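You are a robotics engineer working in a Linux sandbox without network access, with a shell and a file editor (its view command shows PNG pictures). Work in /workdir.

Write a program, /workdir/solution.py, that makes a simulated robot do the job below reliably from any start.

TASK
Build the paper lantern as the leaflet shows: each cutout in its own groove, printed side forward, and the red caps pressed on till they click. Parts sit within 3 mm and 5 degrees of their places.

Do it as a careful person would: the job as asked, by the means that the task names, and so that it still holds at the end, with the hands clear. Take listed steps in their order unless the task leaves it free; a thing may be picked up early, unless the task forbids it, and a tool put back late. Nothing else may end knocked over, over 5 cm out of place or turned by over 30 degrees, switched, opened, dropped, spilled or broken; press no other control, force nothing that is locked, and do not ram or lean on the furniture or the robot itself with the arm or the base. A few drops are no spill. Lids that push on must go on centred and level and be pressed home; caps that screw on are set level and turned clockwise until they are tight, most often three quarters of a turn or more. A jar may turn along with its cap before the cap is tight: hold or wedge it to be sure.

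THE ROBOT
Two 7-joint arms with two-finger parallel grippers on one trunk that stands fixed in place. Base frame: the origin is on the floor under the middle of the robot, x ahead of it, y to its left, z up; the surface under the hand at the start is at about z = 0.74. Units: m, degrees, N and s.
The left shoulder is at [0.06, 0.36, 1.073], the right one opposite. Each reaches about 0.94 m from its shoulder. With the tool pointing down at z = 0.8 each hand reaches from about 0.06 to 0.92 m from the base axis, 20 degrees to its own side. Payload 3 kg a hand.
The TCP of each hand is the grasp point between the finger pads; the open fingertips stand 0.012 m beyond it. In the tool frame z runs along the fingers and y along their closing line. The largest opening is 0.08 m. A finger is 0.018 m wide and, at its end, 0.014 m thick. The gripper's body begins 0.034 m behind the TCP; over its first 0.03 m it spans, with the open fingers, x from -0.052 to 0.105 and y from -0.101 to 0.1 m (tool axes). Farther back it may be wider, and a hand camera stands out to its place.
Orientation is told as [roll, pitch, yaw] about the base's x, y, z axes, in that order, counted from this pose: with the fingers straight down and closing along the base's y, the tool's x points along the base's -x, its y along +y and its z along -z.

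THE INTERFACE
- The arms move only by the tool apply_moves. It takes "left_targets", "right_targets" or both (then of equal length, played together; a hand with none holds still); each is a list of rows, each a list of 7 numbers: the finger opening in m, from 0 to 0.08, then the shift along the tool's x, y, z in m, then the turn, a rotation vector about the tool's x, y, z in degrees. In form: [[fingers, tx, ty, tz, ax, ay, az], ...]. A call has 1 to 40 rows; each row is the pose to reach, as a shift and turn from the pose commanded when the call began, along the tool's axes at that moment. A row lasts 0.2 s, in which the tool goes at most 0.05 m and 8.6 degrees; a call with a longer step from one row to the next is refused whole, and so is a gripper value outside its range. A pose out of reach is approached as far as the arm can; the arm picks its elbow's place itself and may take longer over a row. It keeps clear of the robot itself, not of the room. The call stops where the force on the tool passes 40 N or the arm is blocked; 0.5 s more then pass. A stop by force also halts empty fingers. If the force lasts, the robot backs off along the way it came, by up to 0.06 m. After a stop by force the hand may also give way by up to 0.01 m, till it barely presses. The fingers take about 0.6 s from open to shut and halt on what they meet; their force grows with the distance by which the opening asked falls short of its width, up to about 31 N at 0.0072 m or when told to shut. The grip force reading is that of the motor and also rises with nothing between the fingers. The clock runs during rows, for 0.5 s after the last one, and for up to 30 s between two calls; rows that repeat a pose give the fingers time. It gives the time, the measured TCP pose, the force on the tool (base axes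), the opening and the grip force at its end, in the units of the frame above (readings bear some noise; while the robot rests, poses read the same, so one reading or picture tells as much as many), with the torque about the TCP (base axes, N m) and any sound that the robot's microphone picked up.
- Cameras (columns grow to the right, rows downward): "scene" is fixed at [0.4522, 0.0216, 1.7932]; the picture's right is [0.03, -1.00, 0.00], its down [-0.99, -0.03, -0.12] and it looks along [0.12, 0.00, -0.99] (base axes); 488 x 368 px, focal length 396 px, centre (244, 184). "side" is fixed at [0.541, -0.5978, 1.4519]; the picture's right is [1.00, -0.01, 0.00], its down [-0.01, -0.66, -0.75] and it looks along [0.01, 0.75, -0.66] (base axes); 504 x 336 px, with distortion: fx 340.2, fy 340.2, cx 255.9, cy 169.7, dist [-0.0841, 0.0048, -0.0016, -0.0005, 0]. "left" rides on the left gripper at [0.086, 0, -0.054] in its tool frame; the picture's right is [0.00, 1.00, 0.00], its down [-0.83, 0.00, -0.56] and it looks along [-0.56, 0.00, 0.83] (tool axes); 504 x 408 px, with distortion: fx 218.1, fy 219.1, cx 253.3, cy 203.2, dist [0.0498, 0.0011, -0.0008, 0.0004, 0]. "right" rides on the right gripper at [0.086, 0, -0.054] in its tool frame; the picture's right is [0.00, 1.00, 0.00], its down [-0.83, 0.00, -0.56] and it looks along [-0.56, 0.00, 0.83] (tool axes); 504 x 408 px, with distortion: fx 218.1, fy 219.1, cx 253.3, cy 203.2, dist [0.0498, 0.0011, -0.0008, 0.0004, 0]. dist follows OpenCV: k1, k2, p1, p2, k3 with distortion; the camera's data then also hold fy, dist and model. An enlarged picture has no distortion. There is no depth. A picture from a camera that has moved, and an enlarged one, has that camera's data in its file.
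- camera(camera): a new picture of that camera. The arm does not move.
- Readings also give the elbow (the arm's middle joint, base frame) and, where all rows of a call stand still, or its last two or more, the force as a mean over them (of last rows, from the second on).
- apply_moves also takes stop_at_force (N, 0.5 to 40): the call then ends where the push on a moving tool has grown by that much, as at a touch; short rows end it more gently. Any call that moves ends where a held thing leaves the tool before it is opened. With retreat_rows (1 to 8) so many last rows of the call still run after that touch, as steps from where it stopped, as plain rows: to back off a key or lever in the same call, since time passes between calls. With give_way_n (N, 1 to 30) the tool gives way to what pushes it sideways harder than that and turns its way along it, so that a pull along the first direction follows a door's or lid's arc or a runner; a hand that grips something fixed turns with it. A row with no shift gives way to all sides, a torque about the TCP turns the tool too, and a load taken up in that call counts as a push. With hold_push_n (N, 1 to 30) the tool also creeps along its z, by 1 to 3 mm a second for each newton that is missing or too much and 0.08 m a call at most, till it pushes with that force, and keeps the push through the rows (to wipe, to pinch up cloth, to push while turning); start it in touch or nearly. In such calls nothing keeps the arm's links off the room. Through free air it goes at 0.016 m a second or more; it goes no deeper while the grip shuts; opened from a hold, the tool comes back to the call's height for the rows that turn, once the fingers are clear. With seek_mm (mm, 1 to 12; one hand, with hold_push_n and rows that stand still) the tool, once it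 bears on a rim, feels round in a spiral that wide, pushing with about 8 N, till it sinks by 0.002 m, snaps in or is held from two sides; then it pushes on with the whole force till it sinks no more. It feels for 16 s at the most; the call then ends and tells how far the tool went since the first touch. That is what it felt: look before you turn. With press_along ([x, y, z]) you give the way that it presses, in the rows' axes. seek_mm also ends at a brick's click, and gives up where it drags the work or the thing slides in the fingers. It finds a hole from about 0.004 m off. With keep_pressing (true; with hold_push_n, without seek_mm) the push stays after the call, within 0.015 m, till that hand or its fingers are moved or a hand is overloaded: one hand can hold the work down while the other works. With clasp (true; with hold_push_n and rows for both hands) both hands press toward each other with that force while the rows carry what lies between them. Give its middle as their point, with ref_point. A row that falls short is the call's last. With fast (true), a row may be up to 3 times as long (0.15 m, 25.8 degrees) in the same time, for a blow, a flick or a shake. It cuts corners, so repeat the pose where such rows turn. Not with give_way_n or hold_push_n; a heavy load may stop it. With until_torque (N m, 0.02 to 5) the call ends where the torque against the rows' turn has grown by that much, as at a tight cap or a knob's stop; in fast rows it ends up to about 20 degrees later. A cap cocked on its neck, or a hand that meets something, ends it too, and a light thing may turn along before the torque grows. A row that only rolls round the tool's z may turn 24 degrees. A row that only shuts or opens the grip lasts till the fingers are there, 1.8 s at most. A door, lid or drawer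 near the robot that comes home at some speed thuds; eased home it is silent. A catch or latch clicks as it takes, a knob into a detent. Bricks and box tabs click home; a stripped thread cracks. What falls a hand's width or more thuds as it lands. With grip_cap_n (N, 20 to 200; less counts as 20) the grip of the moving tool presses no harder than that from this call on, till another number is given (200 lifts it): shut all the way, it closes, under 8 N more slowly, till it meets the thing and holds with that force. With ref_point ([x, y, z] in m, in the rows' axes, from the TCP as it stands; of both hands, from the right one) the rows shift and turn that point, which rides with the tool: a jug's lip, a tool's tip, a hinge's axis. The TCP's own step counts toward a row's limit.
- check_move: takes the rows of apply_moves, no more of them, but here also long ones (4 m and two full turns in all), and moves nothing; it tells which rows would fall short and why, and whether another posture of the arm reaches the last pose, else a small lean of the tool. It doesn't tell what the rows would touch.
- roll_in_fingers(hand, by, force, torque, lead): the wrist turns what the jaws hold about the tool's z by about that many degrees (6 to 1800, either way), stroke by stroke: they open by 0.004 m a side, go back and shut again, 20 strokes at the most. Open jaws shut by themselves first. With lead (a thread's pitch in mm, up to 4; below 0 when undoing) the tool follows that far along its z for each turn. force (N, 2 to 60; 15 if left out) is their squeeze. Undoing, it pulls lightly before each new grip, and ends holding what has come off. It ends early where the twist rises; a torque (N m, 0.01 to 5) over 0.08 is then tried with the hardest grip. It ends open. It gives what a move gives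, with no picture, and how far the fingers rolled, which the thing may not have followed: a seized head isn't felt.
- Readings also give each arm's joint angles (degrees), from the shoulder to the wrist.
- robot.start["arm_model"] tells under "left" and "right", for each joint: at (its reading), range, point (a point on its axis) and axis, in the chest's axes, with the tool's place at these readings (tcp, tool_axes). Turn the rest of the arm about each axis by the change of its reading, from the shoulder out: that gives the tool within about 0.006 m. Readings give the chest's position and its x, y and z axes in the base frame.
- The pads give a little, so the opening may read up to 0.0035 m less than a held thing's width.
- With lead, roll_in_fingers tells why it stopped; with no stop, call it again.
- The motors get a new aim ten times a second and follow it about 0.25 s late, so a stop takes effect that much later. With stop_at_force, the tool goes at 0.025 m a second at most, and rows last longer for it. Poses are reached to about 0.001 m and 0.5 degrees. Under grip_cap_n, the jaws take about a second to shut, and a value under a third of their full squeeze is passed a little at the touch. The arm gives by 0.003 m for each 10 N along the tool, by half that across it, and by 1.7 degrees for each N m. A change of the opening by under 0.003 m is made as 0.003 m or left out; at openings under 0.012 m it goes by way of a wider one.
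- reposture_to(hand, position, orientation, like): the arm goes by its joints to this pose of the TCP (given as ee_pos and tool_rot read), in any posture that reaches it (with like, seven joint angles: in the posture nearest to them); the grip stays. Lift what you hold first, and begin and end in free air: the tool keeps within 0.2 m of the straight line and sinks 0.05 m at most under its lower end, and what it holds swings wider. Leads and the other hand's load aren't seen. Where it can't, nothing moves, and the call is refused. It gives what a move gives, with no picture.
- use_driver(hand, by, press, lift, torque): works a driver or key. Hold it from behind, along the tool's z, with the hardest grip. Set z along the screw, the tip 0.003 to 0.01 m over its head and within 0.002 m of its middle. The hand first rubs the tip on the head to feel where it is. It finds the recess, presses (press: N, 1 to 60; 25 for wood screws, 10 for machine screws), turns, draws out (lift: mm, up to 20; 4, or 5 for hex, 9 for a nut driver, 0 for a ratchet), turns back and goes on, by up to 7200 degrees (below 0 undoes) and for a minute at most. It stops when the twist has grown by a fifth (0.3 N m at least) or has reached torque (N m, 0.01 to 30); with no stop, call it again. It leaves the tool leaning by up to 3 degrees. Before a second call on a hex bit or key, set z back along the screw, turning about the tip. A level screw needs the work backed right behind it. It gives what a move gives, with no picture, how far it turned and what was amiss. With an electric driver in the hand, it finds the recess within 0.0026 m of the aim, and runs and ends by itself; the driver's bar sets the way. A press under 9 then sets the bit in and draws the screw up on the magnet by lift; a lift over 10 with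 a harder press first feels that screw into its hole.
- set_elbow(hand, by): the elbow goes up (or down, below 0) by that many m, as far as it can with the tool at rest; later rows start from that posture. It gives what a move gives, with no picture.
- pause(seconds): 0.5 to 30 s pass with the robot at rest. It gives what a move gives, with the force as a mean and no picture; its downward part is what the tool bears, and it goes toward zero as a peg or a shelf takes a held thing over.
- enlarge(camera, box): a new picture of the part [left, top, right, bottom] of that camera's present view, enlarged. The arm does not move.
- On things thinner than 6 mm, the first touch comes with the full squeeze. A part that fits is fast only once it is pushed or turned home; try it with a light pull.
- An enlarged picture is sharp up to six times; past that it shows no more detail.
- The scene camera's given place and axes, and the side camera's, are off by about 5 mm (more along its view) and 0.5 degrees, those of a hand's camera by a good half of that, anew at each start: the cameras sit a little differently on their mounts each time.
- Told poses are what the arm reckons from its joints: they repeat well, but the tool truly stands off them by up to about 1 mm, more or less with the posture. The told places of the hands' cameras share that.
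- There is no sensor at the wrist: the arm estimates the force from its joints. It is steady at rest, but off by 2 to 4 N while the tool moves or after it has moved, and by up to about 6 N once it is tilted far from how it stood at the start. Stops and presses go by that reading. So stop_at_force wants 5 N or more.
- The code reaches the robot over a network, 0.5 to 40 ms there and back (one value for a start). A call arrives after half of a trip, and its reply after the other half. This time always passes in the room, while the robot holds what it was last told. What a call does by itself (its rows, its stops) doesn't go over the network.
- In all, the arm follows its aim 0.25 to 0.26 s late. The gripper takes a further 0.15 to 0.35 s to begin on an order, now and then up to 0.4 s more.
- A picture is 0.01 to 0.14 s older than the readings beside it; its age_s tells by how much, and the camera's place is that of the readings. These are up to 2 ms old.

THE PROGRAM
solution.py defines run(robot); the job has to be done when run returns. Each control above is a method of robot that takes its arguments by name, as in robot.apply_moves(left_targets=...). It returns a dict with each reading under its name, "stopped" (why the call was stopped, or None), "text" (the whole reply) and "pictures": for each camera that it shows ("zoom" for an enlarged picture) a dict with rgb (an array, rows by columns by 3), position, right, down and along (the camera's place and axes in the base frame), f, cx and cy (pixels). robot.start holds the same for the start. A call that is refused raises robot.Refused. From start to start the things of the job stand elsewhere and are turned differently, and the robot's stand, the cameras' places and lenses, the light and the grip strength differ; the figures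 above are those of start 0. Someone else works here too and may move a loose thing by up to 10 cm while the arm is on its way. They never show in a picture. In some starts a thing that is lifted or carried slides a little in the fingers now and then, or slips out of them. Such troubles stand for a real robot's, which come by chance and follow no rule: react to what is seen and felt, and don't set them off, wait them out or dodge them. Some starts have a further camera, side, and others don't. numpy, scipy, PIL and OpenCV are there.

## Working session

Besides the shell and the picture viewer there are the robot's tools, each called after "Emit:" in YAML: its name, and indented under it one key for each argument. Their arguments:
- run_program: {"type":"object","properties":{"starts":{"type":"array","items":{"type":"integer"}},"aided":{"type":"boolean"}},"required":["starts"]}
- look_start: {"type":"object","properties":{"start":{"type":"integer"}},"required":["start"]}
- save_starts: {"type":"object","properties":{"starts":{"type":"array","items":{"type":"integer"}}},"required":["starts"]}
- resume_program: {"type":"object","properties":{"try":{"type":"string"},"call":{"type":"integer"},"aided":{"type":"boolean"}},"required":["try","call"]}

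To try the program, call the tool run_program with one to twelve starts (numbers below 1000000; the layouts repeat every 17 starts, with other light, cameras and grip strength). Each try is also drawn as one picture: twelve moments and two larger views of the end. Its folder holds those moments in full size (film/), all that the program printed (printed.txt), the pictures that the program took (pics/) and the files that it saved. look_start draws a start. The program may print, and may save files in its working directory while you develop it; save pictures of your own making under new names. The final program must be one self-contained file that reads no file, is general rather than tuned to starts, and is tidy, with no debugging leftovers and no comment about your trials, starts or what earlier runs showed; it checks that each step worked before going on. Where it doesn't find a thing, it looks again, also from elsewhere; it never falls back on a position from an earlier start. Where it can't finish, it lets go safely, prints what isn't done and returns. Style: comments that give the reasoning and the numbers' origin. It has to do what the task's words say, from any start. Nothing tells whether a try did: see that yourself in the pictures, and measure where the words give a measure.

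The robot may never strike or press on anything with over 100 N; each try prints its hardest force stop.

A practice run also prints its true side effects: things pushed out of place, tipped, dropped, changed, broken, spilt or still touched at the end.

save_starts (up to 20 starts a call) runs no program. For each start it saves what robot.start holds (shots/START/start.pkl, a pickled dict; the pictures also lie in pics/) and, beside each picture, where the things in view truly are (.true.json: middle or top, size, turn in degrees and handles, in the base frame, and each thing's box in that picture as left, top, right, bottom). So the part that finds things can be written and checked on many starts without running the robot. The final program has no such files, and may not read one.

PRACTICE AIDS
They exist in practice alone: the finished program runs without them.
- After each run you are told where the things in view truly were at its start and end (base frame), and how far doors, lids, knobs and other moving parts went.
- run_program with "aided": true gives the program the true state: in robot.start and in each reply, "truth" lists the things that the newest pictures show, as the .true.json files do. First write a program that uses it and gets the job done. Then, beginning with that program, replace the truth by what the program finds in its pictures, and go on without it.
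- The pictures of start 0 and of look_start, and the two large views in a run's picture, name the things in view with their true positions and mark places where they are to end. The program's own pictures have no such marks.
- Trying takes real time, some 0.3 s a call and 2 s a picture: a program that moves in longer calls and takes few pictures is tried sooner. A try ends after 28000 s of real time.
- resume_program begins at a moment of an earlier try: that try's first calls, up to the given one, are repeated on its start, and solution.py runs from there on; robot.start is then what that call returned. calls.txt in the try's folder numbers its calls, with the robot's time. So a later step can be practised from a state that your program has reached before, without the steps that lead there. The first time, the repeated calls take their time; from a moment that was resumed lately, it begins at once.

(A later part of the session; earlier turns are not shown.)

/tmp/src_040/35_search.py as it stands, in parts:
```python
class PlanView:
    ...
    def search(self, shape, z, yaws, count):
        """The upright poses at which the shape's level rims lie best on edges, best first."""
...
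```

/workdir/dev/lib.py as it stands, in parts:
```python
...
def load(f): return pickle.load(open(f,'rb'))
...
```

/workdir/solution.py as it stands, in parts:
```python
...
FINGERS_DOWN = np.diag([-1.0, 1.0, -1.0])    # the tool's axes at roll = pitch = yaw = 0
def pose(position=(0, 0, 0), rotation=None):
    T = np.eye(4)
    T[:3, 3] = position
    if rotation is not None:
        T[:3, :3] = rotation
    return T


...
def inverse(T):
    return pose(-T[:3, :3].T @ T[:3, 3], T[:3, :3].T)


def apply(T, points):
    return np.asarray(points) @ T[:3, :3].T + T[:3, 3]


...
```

View /workdir/runs/040_start134/film.png

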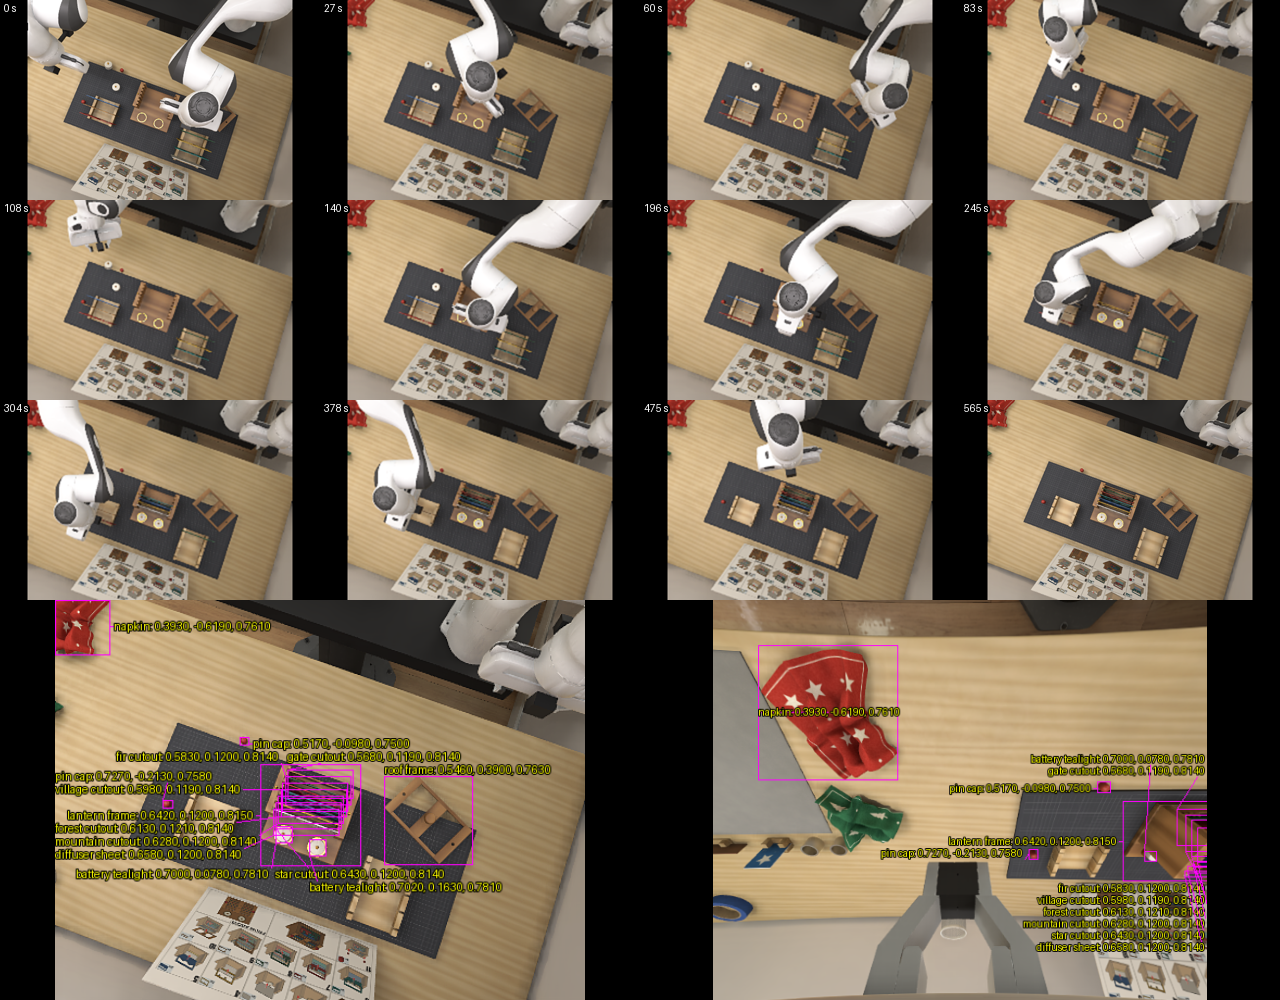

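```bash
cd /workdir && for j in 130:mountain 131:village 126:fir 128:star 124:forest; do s=${j%%:*}; n=${j##*:}; echo == $j; grep -B14 "$n slipped" runs/040_start$s/log.txt | grep -v 'off seat\|fit .* frame' | cut -c1-175 | tail -9; done; grep -n 'fit .* gate\|corners' runs/040_start134/log.txt | awk '$2>245 && $2<280' | cut -c1-170
```

```text
== 130:mountain
151 259.9     apply l 1 [0.0 0.0 0.0 0.0]  -> [700.4 -25.3 856.4] F [1.1 0.5 0.8] w 1.2 g 36 
152 261.9     apply l 7 [0.0 44.6 -0.4 -152.4]  -> [699.8 -25.1 1014.7] F [0.8 0.6 -1.3] w 1.2 g 36 
152 261.9 set_in left 
153 266.5     apply l 20 [0.0 161.4 -88.9 37.0]  -> [611.8 140.7 1024.7] F [0.8 -0.5 0.0] w 1.2 g 36 
154 269.6     apply l 13 [0.0 -12.3 102.8 -0.3]  -> [563.7 231.4 1015.3] F [0.9 1.2 1.8] w 1.2 g 36 
156 269.6   fit [156] corners 0.50/6 moved [0.3 -0.0 0.1][0.0 0.1 -0.0] at [-53.4 -0.0 91.6] -180.0 tilt 16.3
156 269.6 show_card left
157 273.6     apply l 18 [0.0 148.1 178.7 -24.4]  -> [423.3 60.8 1079.8] F [0.8 0.0 -0.9] w 0.0 g 26 heard: thud | stopped in row 16 (left hand): the held thing left the tool
157 273.6 TROUBLE the mountain slipped out of the fingers
== 131:village
211 329.0     apply r 3 [22.1 -0.0 -0.1 25.1] {'stop_at_force': 8.0} -> [774.6 -63.6 854.7] F [1.3 -0.9 2.1] w 21.7 g 0 
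212 330.1     apply r 1 [0.0 0.0 0.0 0.0]  -> [774.6 -63.6 854.8] F [1.2 -0.9 2.0] w 1.3 g 35 
213 332.1     apply r 7 [0.0 -0.7 -0.7 -158.4]  -> [774.7 -63.8 1012.8] F [0.7 -1.1 0.8] w 1.1 g 35 
213 332.1 set_in right 
214 334.6     apply r 10 [0.0 -222.3 174.1 -0.1]  -> [598.8 157.1 1014.0] F [0.8 1.0 0.4] w 1.1 g 36 
216 334.6   fit [216] corners 0.00/6 moved [0.0 -0.0 0.0][0.0 0.0 0.0] at [-14.8 0.0 100.9] -0.0 tilt 0.1
216 334.6 show_card right
217 336.6     apply r 14 [0.0 217.5 180.1 -65.6]  -> [533.8 79.7 1037.7] F [1.3 -0.6 0.4] w 0.0 g 27 heard: thud | stopped in row 5 (right hand): the held thing left the tool
217 336.6 TROUBLE the village slipped out of the fingers
== 126:fir
280 484.3     apply l 4 [22.1 -0.7 -0.5 51.2] {'stop_at_force': 8.0} -> [695.1 256.1 895.0] F [-0.3 -1.1 1.1] w 21.7 g 0 
281 484.3   fit [281] fir 0.90/91 moved [0.4 -0.1 -0.5][-0.1 0.0 0.1] at [693.9 240.0 753.6] -89.5 tilt 0.1
281 484.3   fit [279, 281] fir 0.92/207 moved [0.4 -0.1 -0.5][-0.2 0.0 0.1] at [693.9 240.0 753.6] -89.5 tilt 0.1
281 484.3 close_on 
282 485.1     apply l 1 [22.1 -0.3 -0.1 15.4]  -> [694.0 255.2 880.0] F [-0.1 -1.7 -1.8] w 21.7 g 0 
283 487.1     apply l 3 [22.1 -0.1 0.4 25.2] {'stop_at_force': 8.0} -> [694.5 254.9 854.5] F [0.5 -1.8 -0.9] w 21.7 g 0 
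284 488.2     apply l 1 [0.0 0.0 0.0 0.0]  -> [694.5 254.9 854.5] F [0.4 -1.9 -1.0] w 1.3 g 32 
285 489.8     apply l 7 [0.0 -0.7 -0.1 -158.4]  -> [695.8 255.7 967.8] F [0.1 -1.0 0.5] w 0.0 g 25 stopped in row 6 (left hand): the held thing left the tool
285 489.8 TROUBLE the fir slipped out of the fingers
== 128:star
193 355.0     apply l 4 [22.1 0.2 0.8 49.1] {'stop_at_force': 8.0} -> [734.6 354.5 894.9] F [2.3 -0.8 0.3] w 22.3 g 0 
194 355.0   fit [194] star 0.88/116 moved [0.1 -0.0 -0.4][0.0 0.1 0.1] at [734.5 341.1 753.7] -89.6 tilt 2.3
194 355.0   fit [192, 194] star 0.91/233 moved [0.1 0.0 -0.5][0.0 0.1 0.1] at [734.6 341.1 753.7] -89.6 tilt 2.2
194 355.0 close_on 
195 355.9     apply l 1 [22.1 0.3 0.1 15.3]  -> [735.4 355.4 879.6] F [1.9 -0.7 -0.3] w 22.3 g 0 
196 357.9     apply l 3 [22.1 -0.0 -0.3 25.0] {'stop_at_force': 8.0} -> [734.6 355.0 854.2] F [1.9 -0.7 1.4] w 22.3 g 0 
197 359.1     apply l 1 [0.0 0.0 0.0 0.0]  -> [734.6 355.0 854.3] F [1.9 -0.6 1.6] w 1.4 g 24 
198 360.7     apply l 7 [0.0 -0.5 -0.9 -158.3]  -> [734.2 354.4 992.5] F [0.0 -0.3 0.9] w 0.0 g 16 stopped in row 7 (left hand): the held thing left the tool
198 360.7 TROUBLE the star slipped out of the fingers
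== 124:forest
179 299.8   fit [177, 179] forest 0.97/229 moved [-0.3 0.0 -0.4][-0.0 0.2 0.1] at [775.5 240.5 754.1] -89.9 tilt 0.2
179 299.8 close_on 
180 300.6     apply l 1 [22.1 0.4 -0.3 14.9]  -> [776.0 255.0 881.2] F [0.2 0.1 0.5] w 22.1 g 0 
181 302.5     apply l 3 [22.1 0.2 -0.1 25.1] {'stop_at_force': 8.0} -> [776.0 255.0 855.3] F [-1.1 1.7 0.9] w 22.1 g 0 
182 303.6     apply l 1 [0.0 0.0 0.0 0.0]  -> [776.0 255.0 855.3] F [-1.1 1.9 1.0] w 1.3 g 28 
183 305.6     apply l 7 [0.0 -1.1 -0.4 -158.0]  -> [774.6 255.3 1012.9] F [-1.1 -0.9 -1.3] w 1.3 g 28 
183 305.6 set_in left 
184 308.7     apply l 16 [0.0 -215.2 -158.4 1.6]  -> [633.0 62.7 1012.6] F [-0.2 2.2 0.1] w 0.0 g 20 heard: thud | stopped in row 13 (left hand): the held thing left the tool
184 308.7 TROUBLE the forest slipped out of the fingers
234:159 250.1   fit [159] corners 1.00/6 moved [0.0 0.0 0.0][0.0 0.0 -0.0] at [-14.7 0.0 101.5] -180.0 tilt 0.2
238:162 253.0   fit [162] corners 1.00/6 moved [0.0 0.0 0.0][0.0 0.0 -0.0] at [-14.7 0.0 101.5] -180.0 tilt 0.2
266:180 277.1   fit [180] corners 1.00/6 moved [0.2 0.0 0.0][0.0 0.0 -0.0] at [-15.0 0.0 101.2] -180.0 tilt 0.2
```

```bash
cd /workdir && ls runs/040_start130/pics | sed -n '60,75p'; awk '$1>=252 && $1<=278' runs/040_start134/log.txt | grep -v 'fit .* frame\|off seat' | cut -c1-165; cat dev/slips.py | head -30
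```

```text
075_zoom.png
082_zoom.json
082_zoom.png
083_zoom.json
083_zoom.png
086_zoom.json
086_zoom.png
087_zoom.json
087_zoom.png
094_zoom.json
094_zoom.png
095_zoom.json
095_zoom.png
097_zoom.json
097_zoom.png
100_zoom.json
252 381.0     apply r 3 [22.1 0.1 -0.1 25.3] {'stop_at_force': 8.0} -> [734.6 -114.4 853.8] F [1.1 -1.4 2.8] w 21.6 g 0 
253 381.9     apply r 1 [0.0 0.0 0.0 0.0]  -> [734.5 -114.3 853.9] F [0.3 -1.6 2.3] w 1.1 g 40 
254 383.8     apply r 7 [0.0 -0.0 -0.3 -158.8]  -> [734.2 -115.6 1013.0] F [-0.3 -2.2 -0.3] w 1.1 g 40 
254 383.8 set_in right 
255 386.1     apply r 9 [0.0 -220.7 167.0 -0.4]  -> [567.4 105.3 1014.0] F [0.4 -1.7 1.4] w 1.1 g 40 
257 386.1   fit [257] corners 0.50/6 moved [0.2 -0.0 -0.1][0.0 0.0 0.0] at [-14.8 0.0 100.8] -0.0 tilt 0.2
257 386.1 show_card right
258 389.8     apply r 14 [0.0 164.9 148.7 -66.7]  -> [418.7 -59.9 1079.5] F [0.3 0.1 -1.0] w 1.1 g 41 
259 393.7     apply l 17 [80.0 -68.8 -210.4 -44.9]  -> [418.8 199.3 1147.7] F [-0.3 0.7 -2.0] w 80.1 g 0 
260 394.8     set_e l 1 [0.0 0.0 0.0 0.0] {'hand': 'left', 'by': 0.3} -> [418.7 199.2 1147.6] F [0.9 0.7 -0.8] w 80.1 g 0 left hand out of reach, approached as far a
261 394.8   fit [261] gate 0.90/166 moved [-0.1 -0.1 0.0][0.1 -0.2 -0.1] at [420.5 -59.6 1077.9] 179.9 tilt 178.3
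261 394.8   fit [261] finger 0.86/21 moved [-1.0 -0.0 0.4][-0.0 -0.0 -0.0] at [420.4 -59.6 1079.0] 179.8 tilt 179.6
262 397.3     repos l 1 [0.0 0.0 0.0 0.0] {'hand': 'left', 'position': [0.35009999999999997, 0.4099, 1.1029], 'orientation': [0.0, 0.0, 0.0], 'like': [0.0, -50.0, 0.
263 400.6     apply r 14 [0.0 -149.1 166.8 65.2]  -> [568.8 106.8 1014.4] F [-0.6 -2.6 1.6] w 1.1 g 40 
265 400.6   fit [265] corners 0.17/6 moved [0.1 0.0 -0.1][0.0 0.0 0.0] at [-12.4 -0.0 102.3] -0.0 tilt 1.1
265 400.6 show_card right
266 404.2     apply r 14 [0.0 166.1 149.8 -67.7]  -> [419.2 -61.0 1079.6] F [-0.5 -3.3 0.5] w 1.1 g 40 
267 408.2     apply l 17 [80.0 -69.1 -211.0 -45.1]  -> [419.1 198.6 1147.8] F [-1.2 -0.6 -0.7] w 80.1 g 0 
268 409.3     set_e l 1 [0.0 0.0 0.0 0.0] {'hand': 'left', 'by': 0.3} -> [419.0 198.6 1147.9] F [0.2 -1.9 -0.1] w 80.1 g 0 left hand out of reach, approached as far 
269 409.3   fit [269] gate 0.94/163 moved [-0.1 -0.1 0.1][0.1 0.1 -0.0] at [421.4 -60.9 1072.3] -179.9 tilt 177.8
269 409.3   fit [269] finger 0.95/19 moved [-0.5 -0.0 0.4][-0.0 0.0 0.0] at [420.8 -60.8 1079.6] -180.0 tilt 179.9
270 411.9     repos l 1 [0.0 0.0 0.0 0.0] {'hand': 'left', 'position': [0.35009999999999997, 0.4099, 1.1029], 'orientation': [0.0, 0.0, 0.0], 'like': [0.0, -50.0, 0.
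271 415.2     apply r 14 [0.0 -149.0 166.9 58.1]  -> [567.4 106.1 1022.1] F [0.9 -2.9 0.7] w 1.1 g 41 
273 415.2   fit [273] corners 1.00/6 moved [-0.6 -0.0 -0.2][0.0 0.2 -0.0] at [-9.8 0.0 110.2] 0.0 tilt 3.0
274 418.0     apply r 4 [0.0 2.6 0.0 40.4] {'stop_at_force': 8.0} -> [568.0 105.0 981.6] F [-1.4 -1.2 2.8] w 1.1 g 40 
276 418.0   fit [276] corners 1.00/6 moved [-0.6 -0.0 -0.2][0.0 0.2 -0.0] at [-9.8 0.0 110.2] 0.0 tilt 3.0
277 419.2     apply r 2 [0.0 0.1 -0.0 0.9]  -> [567.9 105.4 980.6] F [-1.5 -1.5 3.2] w 1.1 g 40 
278 423.6     apply r 21 [0.0 5.5 0.5 101.3] {'stop_at_force': 8.0} -> [567.6 104.9 884.0] F [0.1 -1.7 2.0] w 0.0 g 31 stopped in row 21 (right hand): the held thing
278 423.6 TROUBLE the gate slipped out of the fingers
278 423.6 find_again gate 
import glob,re,numpy as np
for f in sorted(glob.glob('/workdir/runs/*/log.txt')):
    L=open(f).read().splitlines()
    if any('DROPPED' in l for l in L): continue
    fr=None
    for i,l in enumerate(L):
        m=re.search(r'frame [\d.]+/\d+ moved .* at \[([-\d. ]+)\] ([-\d.]+)',l)
        if m: fr=(np.array(m[1].split(),float),np.radians(float(m[2])))
        if 'slipped out' in l and 'TROUBLE' in l:
            g=max(j for j in range(i) if re.search(r'apply . 1 \[0.0 0.0 0.0 0.0\]',L[j]))
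            t0=float(L[g].split()[1]); k=max(j for j in range(i) if ' apply ' in L[j] or ' repos ' in L[j]); t=float(L[k].split()[1])
            P=lambda s:np.array(re.search(r'-> \[([-\d. ]+)\]',s)[1].split(),float)
            loc=lambda p:(np.array([[np.cos(fr[1]),np.sin(fr[1])],[-np.sin(fr[1]),np.cos(fr[1])]])@(p[:2]-fr[0][:2])).round()
            h=[x for x in L[i:] if ' hunt ' in x][:2]
            land=np.array(re.search(r'[a-z] \[([-\d ]+)\]\d',h[-1])[1].split(),float) if h else None
            print(f.split('/')[-2],l.split()[4],'dt %.1f'%(t-t0),'calls',sum(' apply ' in x for x in L[g+1:k+1]),'from',loc(P(L[g])),'hand',loc(P(L[k])),'z %.0f'%P(L[k])[2],'land',None if land is None else (loc(land),land[2]))
```

```bash
cd /workdir && cat src/20_parts.py
```

```text
# ----------------------------------------------------------------------------------------------
# The kit and the hand. All sizes (mm) were measured in enlarged pictures taken from several sides
# ----------------------------------------------------------------------------------------------

TABLE = 0.74           # m, as the robot's description gives it
MAT_HEIGHT = 8.0

# The frame's axes: origin under the middle between the pins, x along the cards, y to the back.
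FLOOR, RING_TOP, WALL_TOP, PIN_TOP = 14.0, 20.0, 118.9, 134.0
PIN_X, RING_X, RING_Y, GROOVE_PITCH = 83.0, 42.0, 88.0, 15.0
# A card's axes: origin in the middle of its lower edge, x along it, y to its unprinted back.
CARD_HEIGHT, CARD_HALF = 104.0, 75.0
STAND_FLOOR, STAND_TOP, SLOT_PITCH = 6.0, 31.7, 40.0
ROOF_PLATE = 7.0

# The leaflet's steps 3 to 9, which fill the grooves from the back to the front.
CARD_ORDER = ("diffuser", "star", "mountain", "forest", "village", "fir", "gate")

# The cutouts' windows as (x, z), seen from the printed side. The diffuser has none.
WINDOWS = {
    "star": [(-66, 90), (-66, 14), (66, 14), (66, 90), (46, 90), (50, 81), (48, 74), (40, 74), (38, 81), (42, 90),
             (-6, 90), (-6, 81), (1, 79), (-2, 68), (-14, 68), (-17, 79), (-10, 81), (-10, 90)],
    "mountain": [(-66, 90), (-66, 51), (-32, 72), (-3, 51), (24, 68), (66, 48), (66, 90)],
    "forest": [(-66, 90), (-66, 42), (-19, 38), (-12, 64), (-5, 37), (18, 38), (25, 63), (32, 39), (48, 42),
               (56, 72), (64, 43), (66, 43), (66, 90)],
    "village": [(-66, 90), (-66, 23), (-3, 27), (-3, 43), (8, 55), (19, 43), (19, 28), (34, 29), (34, 53), (42, 61),
                (50, 53), (50, 29), (66, 29), (66, 90)],
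    "fir": [(-66, 90), (-66, 24), (-61, 24), (-46, 75), (-31, 21), (-22, 49), (-13, 18), (37, 15), (66, 19), (66, 90)],
    "gate": [(-37, 90), (-56, 82), (-66, 66), (-66, 13), (27, 13), (27, 22), (66, 22), (66, 66), (56, 82), (37, 90)],
}


def in_window(name, x, z):
    """How far (mm) a point of a card's plane lies inside its window; below 0 if it doesn't."""
    if name not in WINDOWS:
        return -np.inf
    return cv2.pointPolygonTest(np.array(WINDOWS[name], np.float32), (float(x), float(z)), True)


def rib(x0, x1, y0, y1, z0, z1, bevels, depth):
    """A post whose top is bevelled toward -y and +y, to lead a card in."""
    return Solid([rectangle(x0, x1, y0, y1, z0), rectangle(x0, x1, y0, y1, z1 - depth),
                  rectangle(x0, x1, y0 + bevels[0], y1 - bevels[1], z1)])


def frame_shape(ribs):
    solids, lines = [box(-92.7, 92.7, -56.9, 114.6, 0, FLOOR - 0.4)], []    # less its bevels
    for s in (-1, 1):
        solids.append(box(s * 75.9, s * 89.7, -54.9, 54.9, FLOOR - 0.4, WALL_TOP))
        solids.append(lathe([(3, WALL_TOP), (3, 131.3), (1.8, PIN_TOP)], s * PIN_X, sides=16))
        lines += circle(s * RING_X, RING_Y, RING_TOP, 19.4) + circle(s * RING_X, RING_Y, RING_TOP, 22.55)
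        for k in range(ribs):    # eight ribs leave seven grooves, 3.2 wide and 7.1 at the mouth
            y = (k - 3.5) * GROOVE_PITCH
            solids.append(rib(s * 70, s * 75.9, max(y - 5.9, -54.9), min(y + 5.9, 54.9), FLOOR - 0.4, WALL_TOP,
                              (1.95 * (k > 0), 1.95 * (k < 7)), 3.2))
    solids += [lathe([(22.5, FLOOR), (22.5, RING_TOP - 0.2)], s * RING_X, RING_Y, 12, False) for s in (-1, 1)]
    return Shape(solids, lines)


def roof_shape():
    solids = [box(s * 72.1, s * 93, -56.9, 56.9, 0, ROOF_PLATE) for s in (-1, 1)]
    solids += [box(-72.1, 72.1, s * 49.1, s * 56.9, 0, ROOF_PLATE) for s in (-1, 1)]
    solids += [box(-14.9, 14.9, -49.1, 49.1, 0, ROOF_PLATE), lathe([(13, ROOF_PLATE), (13, 28.3), (12.6, 30)])]
    return Shape(solids, circle(-PIN_X, 0, ROOF_PLATE, 3.8) + circle(PIN_X, 0, ROOF_PLATE, 3.8))


def slot_places(count):
    """Where a stand holds its cards, in its own axes (which are a card's)."""
    return [pose((0, (k - (count - 1) / 2) * SLOT_PITCH * MM, STAND_FLOOR * MM)) for k in range(count)]


def stand_shape(count):
    """A plate with two rows of posts. The slots are 3.1 wide, and 5.8 at the mouth."""
    end = count * SLOT_PITCH / 2 - 4
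    cuts = [-end] + [T[1, 3] / MM + d for T in slot_places(count) for d in (-1.55, 1.55)] + [end]
    posts = [rib(s * 47.9, s * 59.8, a, b, STAND_FLOOR, STAND_TOP, (1.35 * (a > -end), 1.35 * (b < end)), 2.7)
             for s in (-1, 1) for a, b in zip(cuts[::2], cuts[1::2])]
    return Shape([box(-59.8, 59.8, -end, end, 0, STAND_FLOOR)] + posts)


FRAME = frame_shape(8)
ROOF = roof_shape()
ROOFED_FRAME = joined([(frame_shape(0), np.eye(4)), (ROOF, pose((0, 0, WALL_TOP * MM)))])    # the ribs lie in shadow
STANDS = {count: stand_shape(count) for count in (3, 4)}
CARD = Shape([box(-CARD_HALF, CARD_HALF, -1.03, 1.03, 0, CARD_HEIGHT)])
TEALIGHT = Shape([lathe([(17.4, 0), (18.46, 1.1), (18.46, 19.7), (17.6, 20.5)]),
                  lathe([(2.6, 20.5), (4.4, 26.4), (3.15, 33.4), (0.7, 39.1)], sides=16)], creased=False)
CAP = Shape([lathe([(9, 0), (9, 14.1), (8, 16.3), (6.8, 18.3), (4.7, 19.5), (2, 20)], sides=24)])
MAT = Shape([box(-390, 390, -160, 160, 0, MAT_HEIGHT)])

FINGERTIP = 12.0    # beyond the TCP


@functools.lru_cache(maxsize=None)
def gripper_shape(half):
    """Fingers (opened by `half` each) and palm: what the hand's own camera sees of it."""
    solids = [Solid([rectangle(-21, 21, -96, 96, -34), rectangle(-25, 25, -105, 105, -45),
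                     rectangle(-27, 27, -105, 105, -126)], False)]
    for s in (-1, 1):
        def across(x, y0, y1, z):
            return rectangle(-x, x, s * (half + y0), s * (half + y1), z)
        solids += [Solid([across(9, 0, 14, FINGERTIP), across(9, 0, 14, -5.3)], False),
                   Solid([across(9, 7.5, 15.3, -5.3), across(10.5, 17.5, 26.5, -24)], False),
                   Solid([across(10.5, 10.5, 26.5, -23), across(10.5, 10.5, 26.5, -34)], False)]
    return Shape(solids)


def slab(profile, half):
    """A solid with this profile of (x, z), so far to either side along y."""
    return Solid([[(x, y, z) for x, z in profile] for y in (-half, half)])


# The rest of the hand: the box at its back, the camera with its stalk, and the wrist's last links with their handle.
HAND_REST = Shape([box(-54, -28, -17, 17, -83, -43), slab([(73, -65), (97, -47), (113, -68), (90, -87)], 15),
                   slab([(20, -86), (78, -64), (82, -78), (24, -100)], 6),
                   lathe([(50, -280), (50, -90)], sides=12), box(-27, 27, -95, 95, -160, -126)])


def finger_back(side):
    """The edges of the back of the finger on this side (1 or -1 along y), when it holds a card."""
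    marks = [((-5, 15, FINGERTIP), (5, 15, FINGERTIP)), ((-7, 15, -5.3), (7, 15, -5.3))]
    for s in (-1, 1):
        marks += [((s * 9, 15, -4), (s * 9, 15, 8)), ((s * 9.1, 17, -6.5), (s * 10.1, 24, -18))]
    return Shape(lines=np.array(marks) * (1, side, 1))


def finger_marks(half):
    """Clean edges of the pads and fingers, which show where the camera truly sits on the hand."""
    marks = [((8.9, 9.09, -3), (8.9, 9.09, 8)), ((8.9, 13.99, -3), (8.9, 13.99, 8)),
             ((7.5, 3, 10.82), (7.5, 11, 10.82)), ((-8.9, 2.5, -5.23), (-8.9, 6, -5.23)),
             ((-7, 7.81, -5.36), (7, 7.81, -5.36)), ((8.9, 2.5, -5.36), (8.9, 6, -5.36)),
             ((9, 16.14, -7), (10, 22.45, -18))]
    return Shape(lines=np.vstack([(np.array(marks) + (0, half, 0)) * (1, s, 1) for s in (-1, 1)]))
```

```bash
cd /workdir && python - <<'EOF'
import cv2,numpy as np
a=[cv2.imread(f'runs/040_start{s}/pics/{n:03d}_zoom.png') for s,n in ((130,155),(130,156),(131,215),(131,216),(134,275),(134,276))]
print([None if x is None else x.shape for x in a])
a=[cv2.resize(x,(420,340)) for x in a]
cv2.imwrite('v/a.png',np.vstack([np.hstack(a[0::2]),np.hstack(a[1::2])]))
EOF
```

```text
[None, None, (408, 504, 3), None, None, None][ WARN:0@0.008] global loadsave.cpp:275 findDecoder imread_('runs/040_start130/pics/155_zoom.png'): can't open/read file: check file path/integrity
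[ WARN:0@0.009] global loadsave.cpp:275 findDecoder imread_('runs/040_start130/pics/156_zoom.png'): can't open/read file: check file path/integrity
[ WARN:0@0.016] global loadsave.cpp:275 findDecoder imread_('runs/040_start131/pics/216_zoom.png'): can't open/read file: check file path/integrity
[ WARN:0@0.017] global loadsave.cpp:275 findDecoder imread_('runs/040_start134/pics/275_zoom.png'): can't open/read file: check file path/integrity
[ WARN:0@0.017] global loadsave.cpp:275 findDecoder imread_('runs/040_start134/pics/276_zoom.png'): can't open/read file: check file path/integrity
Traceback (most recent call last):
  File "<stdin>", line 4, in <module>
cv2.error: OpenCV(4.12.0) /io/opencv/modules/imgproc/src/resize.cpp:4208: error: (-215:Assertion failed) !ssize.empty() in function 'resize'
```

View /workdir/v/a.png

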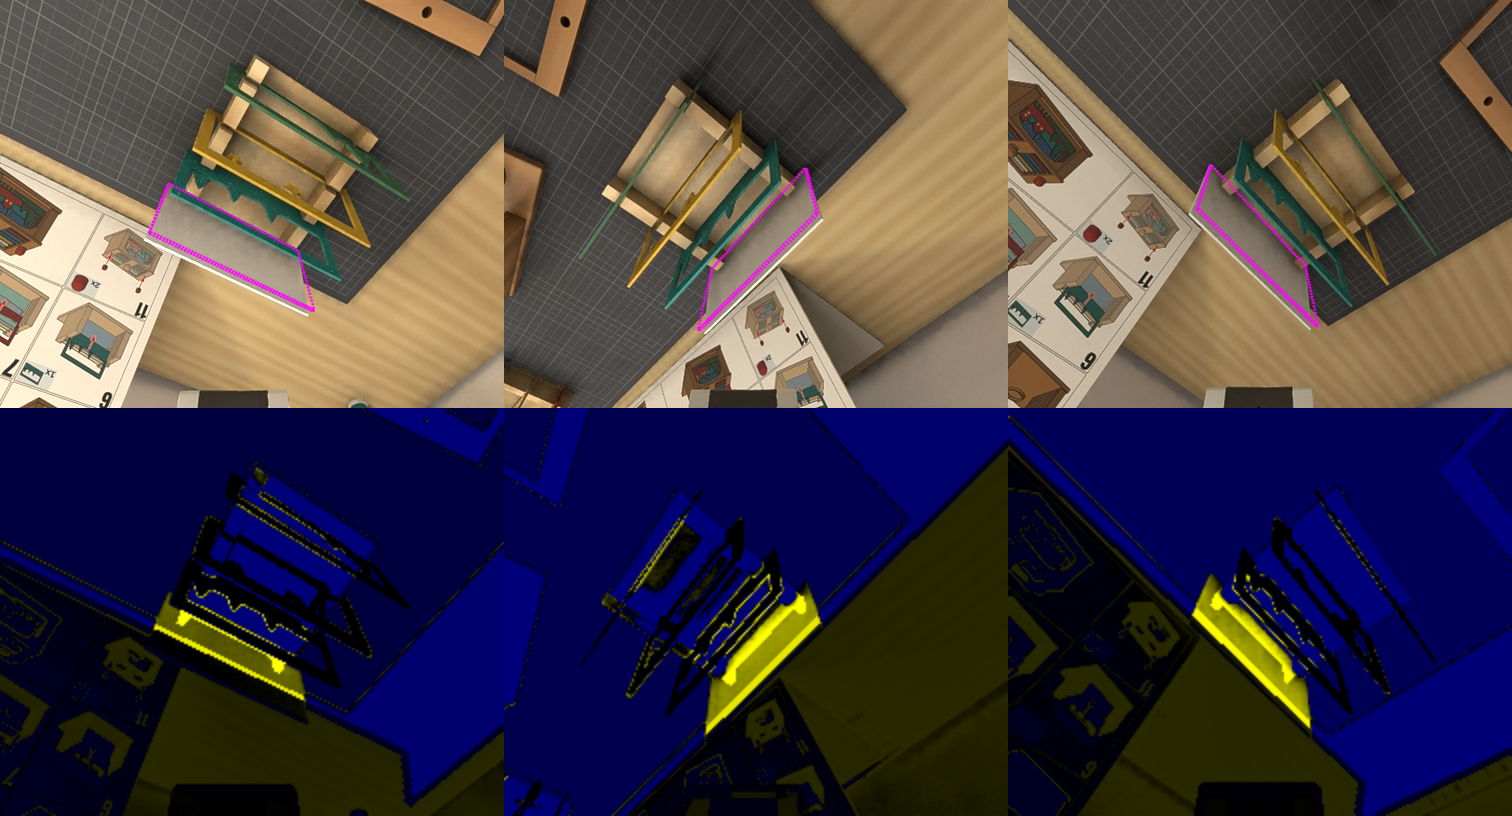

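```bash
cd /workdir && python - <<'EOF'
import cv2,numpy as np,pickle
rows=[]
for s,ns in ((130,(155,156)),(131,(215,216)),(134,(275,276))):
    R=pickle.load(open(f'runs/040_start{s}/rec.pkl','rb'))
    rows.append(np.vstack([cv2.resize(cv2.imdecode(R[n][2]['pictures']['zoom']['rgb'],1)[...,::-1],(420,340)) for n in ns]))
cv2.imwrite('v/slid.png',np.hstack(rows))
EOF
```

```text
(no output)
```

View /workdir/v/slid.png

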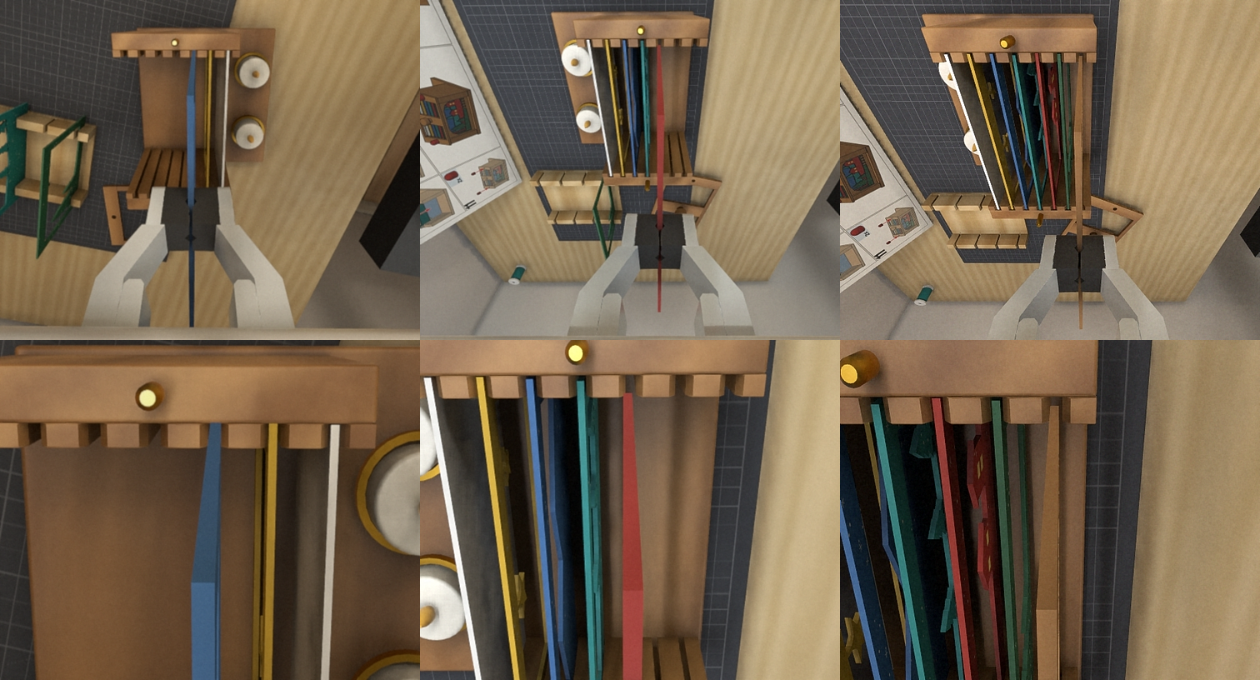

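```bash
cd /workdir && cat dev/lib.py | head -30; python - <<'EOF'
import pickle,numpy as np,cv2
exec(open('/workdir/solution.py').read().split('# ---- development only')[0])
for s,n,x0,z0,lean,rows in ((131,216,-14.8,100.9,0,(300,64)),(130,156,-53.4,91.6,16.3,(290,100))):
    R=pickle.load(open(f'runs/040_start{s}/rec.pkl','rb'))
    p=R[n][2]['pictures']['zoom']; q=R[n-2][2]; side=R[n][1]['camera']
    Rt=Rotation.from_euler('xyz',q[side+'_tool_rot'],degrees=True).as_matrix()@FINGERS_DOWN; T=pose(q[side+'_ee_pos'],Rt)
    eye=apply(inverse(T),np.array(p['position']))
    for r in rows:
        d=T[:3,:3].T@(np.array(p['along'])+np.array(p['down'])*(r-p['cy'])/p['f'])
        print(s,'eye',(eye*1000).round(1),'dir x/z',(d[0]/d[2]).round(4), 'z at x=60.2: %.1f'%((eye[2]+(0.0602-eye[0])/d[0]*d[2])*1000))
EOF
```

```text
import glob,pickle,sys,os
for f in sorted(glob.glob('/workdir/src/[0-9]*.py')): exec(compile(open(f).read(),f,'exec'))
from PIL import Image
np.set_printoptions(precision=2,suppress=True,linewidth=160)
def load(f): return pickle.load(open(f,'rb'))
def overlay(view,outlines,scale=2,label=''):
    im=cv2.resize(np.ascontiguousarray(view.rgb),None,fx=scale,fy=scale,interpolation=cv2.INTER_CUBIC)
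    for o in outlines:
        if o.view is not view: continue
        px=o.in_picture()[0]
        if hasattr(o,'found'): r,n=o.residuals()[:2]; ok=(np.abs(r)<2.5*n)&(o.quality>.15)
        else: ok=np.ones(len(px),bool)
        for p,k in zip(px,ok): cv2.circle(im,tuple(int(v) for v in ((p+.5)*scale-.5)*16),16,(0,255,0) if k else (255,0,255),-1,cv2.LINE_AA,4)
    cv2.putText(im,label,(4,14),0,.5,(255,255,0),1)
    return im
def sheet(ims,cols,out):
    h=max(i.shape[0] for i in ims);w=max(i.shape[1] for i in ims)
    W=np.zeros((h*((len(ims)+cols-1)//cols),w*cols,3),np.uint8)
    for k,i in enumerate(ims): W[k//cols*h:k//cols*h+i.shape[0],k%cols*w:k%cols*w+i.shape[1]]=i
    Image.fromarray(W).save(out)
def p6(T): return np.r_[T[:3,3]*1000,rotvec(T)]
def fit_dims(make,d,keys,outlines,bodies,sig=0.5):
    """one GN step on dims, given measured outlines"""
    from scipy.optimize import least_squares
    os_=[o for o in outlines if o.body in bodies]
    sh=os_[0].body.shape
    ts=[np.sum((o.points-o.body.shape.a[o.edge])*o.tangents,1)/np.linalg.norm(o.body.shape.b[o.edge]-o.body.shape.a[o.edge],axis=1) for o in os_]
    def res(x):
        dd=dict(d); dd.update(zip(keys,x)); s=make(dd); R=[]
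        for o,t in zip(os_,ts):
131 eye [ 85.6  -0.4 -54.3] dir x/z -0.4604 z at x=60.2: 0.9
131 eye [ 85.6  -0.4 -54.3] dir x/z -0.1413 z at x=60.2: 125.6
130 eye [ 85.1   0.4 -54.2] dir x/z -0.6098 z at x=60.2: -13.3
130 eye [ 85.1   0.4 -54.2] dir x/z -0.3941 z at x=60.2: 9.0
```

```bash
cd /workdir && cat > dev/slides.py <<'EOF'
"""per grasp: carry time, slide seen, slip-out (real runs)"""
import glob,re,numpy as np,collections
rows=[]
for f in sorted(glob.glob('/workdir/runs/*/log.txt')):
    run=int(f.split('/')[-2][:3])
    if run<20: continue
    L=open(f).read().splitlines()
    if any('DROPPED' in l for l in L): continue
    cur=None; name=None
    for l in L:
        m=re.search(r'plan (\w+) (left|right) grasp',l)
        if m: name=m[1]
        if re.search(r'apply . 1 \[0.0 0.0 0.0 0.0\] +->',l) and name and float(re.search(r' w ([-\d.]+)',l)[1])>.6 and cur is None:
            cur=dict(run=f.split('/')[-2],name=name,t0=float(l.split()[1]),z=[],out=False,g=int(re.search(r' g (\d+)',l)[1])); continue
        if cur is None: continue
        m=re.search(r'fit \[\d+\] (\w+) ([\d.]+)/\d+ moved .* at \[([-\d. ]+)\] ([-\d.]+) tilt ([\d.]+)',l)
        if m and (m[1]=='corners' and float(m[2])>.8 or m[1]==cur['name'] and m[1] in('tealight','cap','roof')): cur['z'].append(round(float(m[3].split()[2])))
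        if 'show_card' in l: cur['z'].append('S')
        if 'slipped' in l or re.search(r'apply . 1 \[(?!0.0 )[\d.]+ 0.0 0.0 0.0\]',l):
            cur['out']='slipped' in l; cur['dt']=float(l.split()[1])-cur['t0']; rows.append(cur); cur=None; name=None
K=collections.defaultdict(list)
for r in rows: K[r['name'] if r['name'] in('tealight','cap','roof') else 'card'].append(r)
for k,R in K.items():
    print(k,len(R),'outs',sum(r['out'] for r in R),'time %.0f'%sum(r['dt'] for r in R))
    for r in R:
        z=[v for v in r['z'] if v!='S']
        if r['out'] or k=='card' and 'S' in r['z'] or k!='card' and z and max(z)>1.5:
            zz=[v for i,v in enumerate(r['z']) if i==0 or v=='S' or v!=r['z'][i-1]]
            print('   ',r['run'][:3]+':'+r['run'][9:],r['name'][:4],'g',r['g'],'%.0fs'%r['dt'],*zz,'OUT'*r['out'],end=' |')
    print()
EOF
python dev/slides.py
```

```text
roof 53 outs 1 time 651
    032:3 roof g 25 2s OUT |    032:38 roof g 43 29s 0 12 0 12 0 12 0 13 0 12 0 12 0 12 0 12 0 12 0 12  |    040:124 roof g 28 10s 2  |    040:125 roof g 33 10s 2  |    040:126 roof g 32 12s 2  |    040:127 roof g 30 12s 2  |    040:128 roof g 24 12s 2  |    040:129 roof g 33 10s 2  |    040:130 roof g 36 12s 2  |    040:131 roof g 35 11s 2  |    040:133 roof g 34 12s 2  |    040:135 roof g 25 10s 2  |
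tealight 98 outs 6 time 1566
    031:38 teal g 43 17s -1 0 2 0  |    031:38 teal g 43 5s OUT |    031:38 teal g 43 20s 0 2  |    032:104 teal g 27 18s 0 4 0  |    032:104 teal g 27 18s 2 1 0 2 0  |    032:38 teal g 44 2s OUT |    033:38 teal g 43 18s 0 3  |    034:112 teal g 43 4s OUT |    034:117 teal g 28 5s OUT |    034:118 teal g 37 8s OUT |    040:128 teal g 24 10s 0 OUT |
card 325 outs 12 time 5677
    031:3 diff g 25 29s S 112  |    031:3 fir g 25 84s S 112 S S S  |    031:37 fir g 39 3s OUT |    031:37 gate g 39 180s S S S S S S S S S  |    031:38 diff g 43 258s S 108 S 108 S S S S S 106 105 106 105 106 105 S 105 104 S 104 S 104 S S OUT |    031:6 diff g 21 27s S 104  |    031:6 gate g 21 36s S 108  |    032:105 fore g 28 2s OUT |    032:105 fore g 28 31s S 109  |    032:3 moun g 24 26s S 111 OUT |    032:37 vill g 39 2s OUT |    033:106 fir g 30 40s 101 S 102 101 102  |    033:106 gate g 28 28s S 101  |    033:107 diff g 22 36s S 107  |    033:107 fir g 22 37s S 111  |    033:38 gate g 43 31s 101 S 103  |    034:113 diff g 32 32s S 104  |    034:113 fir g 32 33s S 101  |    034:117 vill g 28 2s OUT |    034:118 diff g 37 37s 101 100 S 99  |    034:118 fir g 37 53s S S 100  |    034:119 fore g 35 37s 101 S 100  |    040:124 star g 28 37s S 105  |    040:124 fore g 28 5s OUT |    040:124 gate g 28 28s S 110  |    040:126 star g 32 27s S 104  |    040:126 moun g 32 36s S 106  |    040:126 vill g 32 36s S 112  |    040:126 fir g 32 2s OUT |    040:128 star g 24 2s OUT |    040:129 fir g 33 28s S 103  |    040:130 moun g 36 14s S OUT |    040:130 vill g 36 46s 92 S 91  |    040:131 vill g 35 6s S OUT |    040:131 gate g 35 33s 100 S 100  |    040:132 star g 41 36s S 105  |    040:134 fir g 40 28s S 106  |    040:134 gate g 40 42s S S 110 OUT |    040:135 fore g 25 37s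 101 S 101  |
cap 86 outs 2 time 1141
    033:110 cap g 33 13s 2  |    034:117 cap g 28 3s OUT |    040:125 cap g 33 10s 1 2  |    040:127 cap g 30 4s OUT |
```

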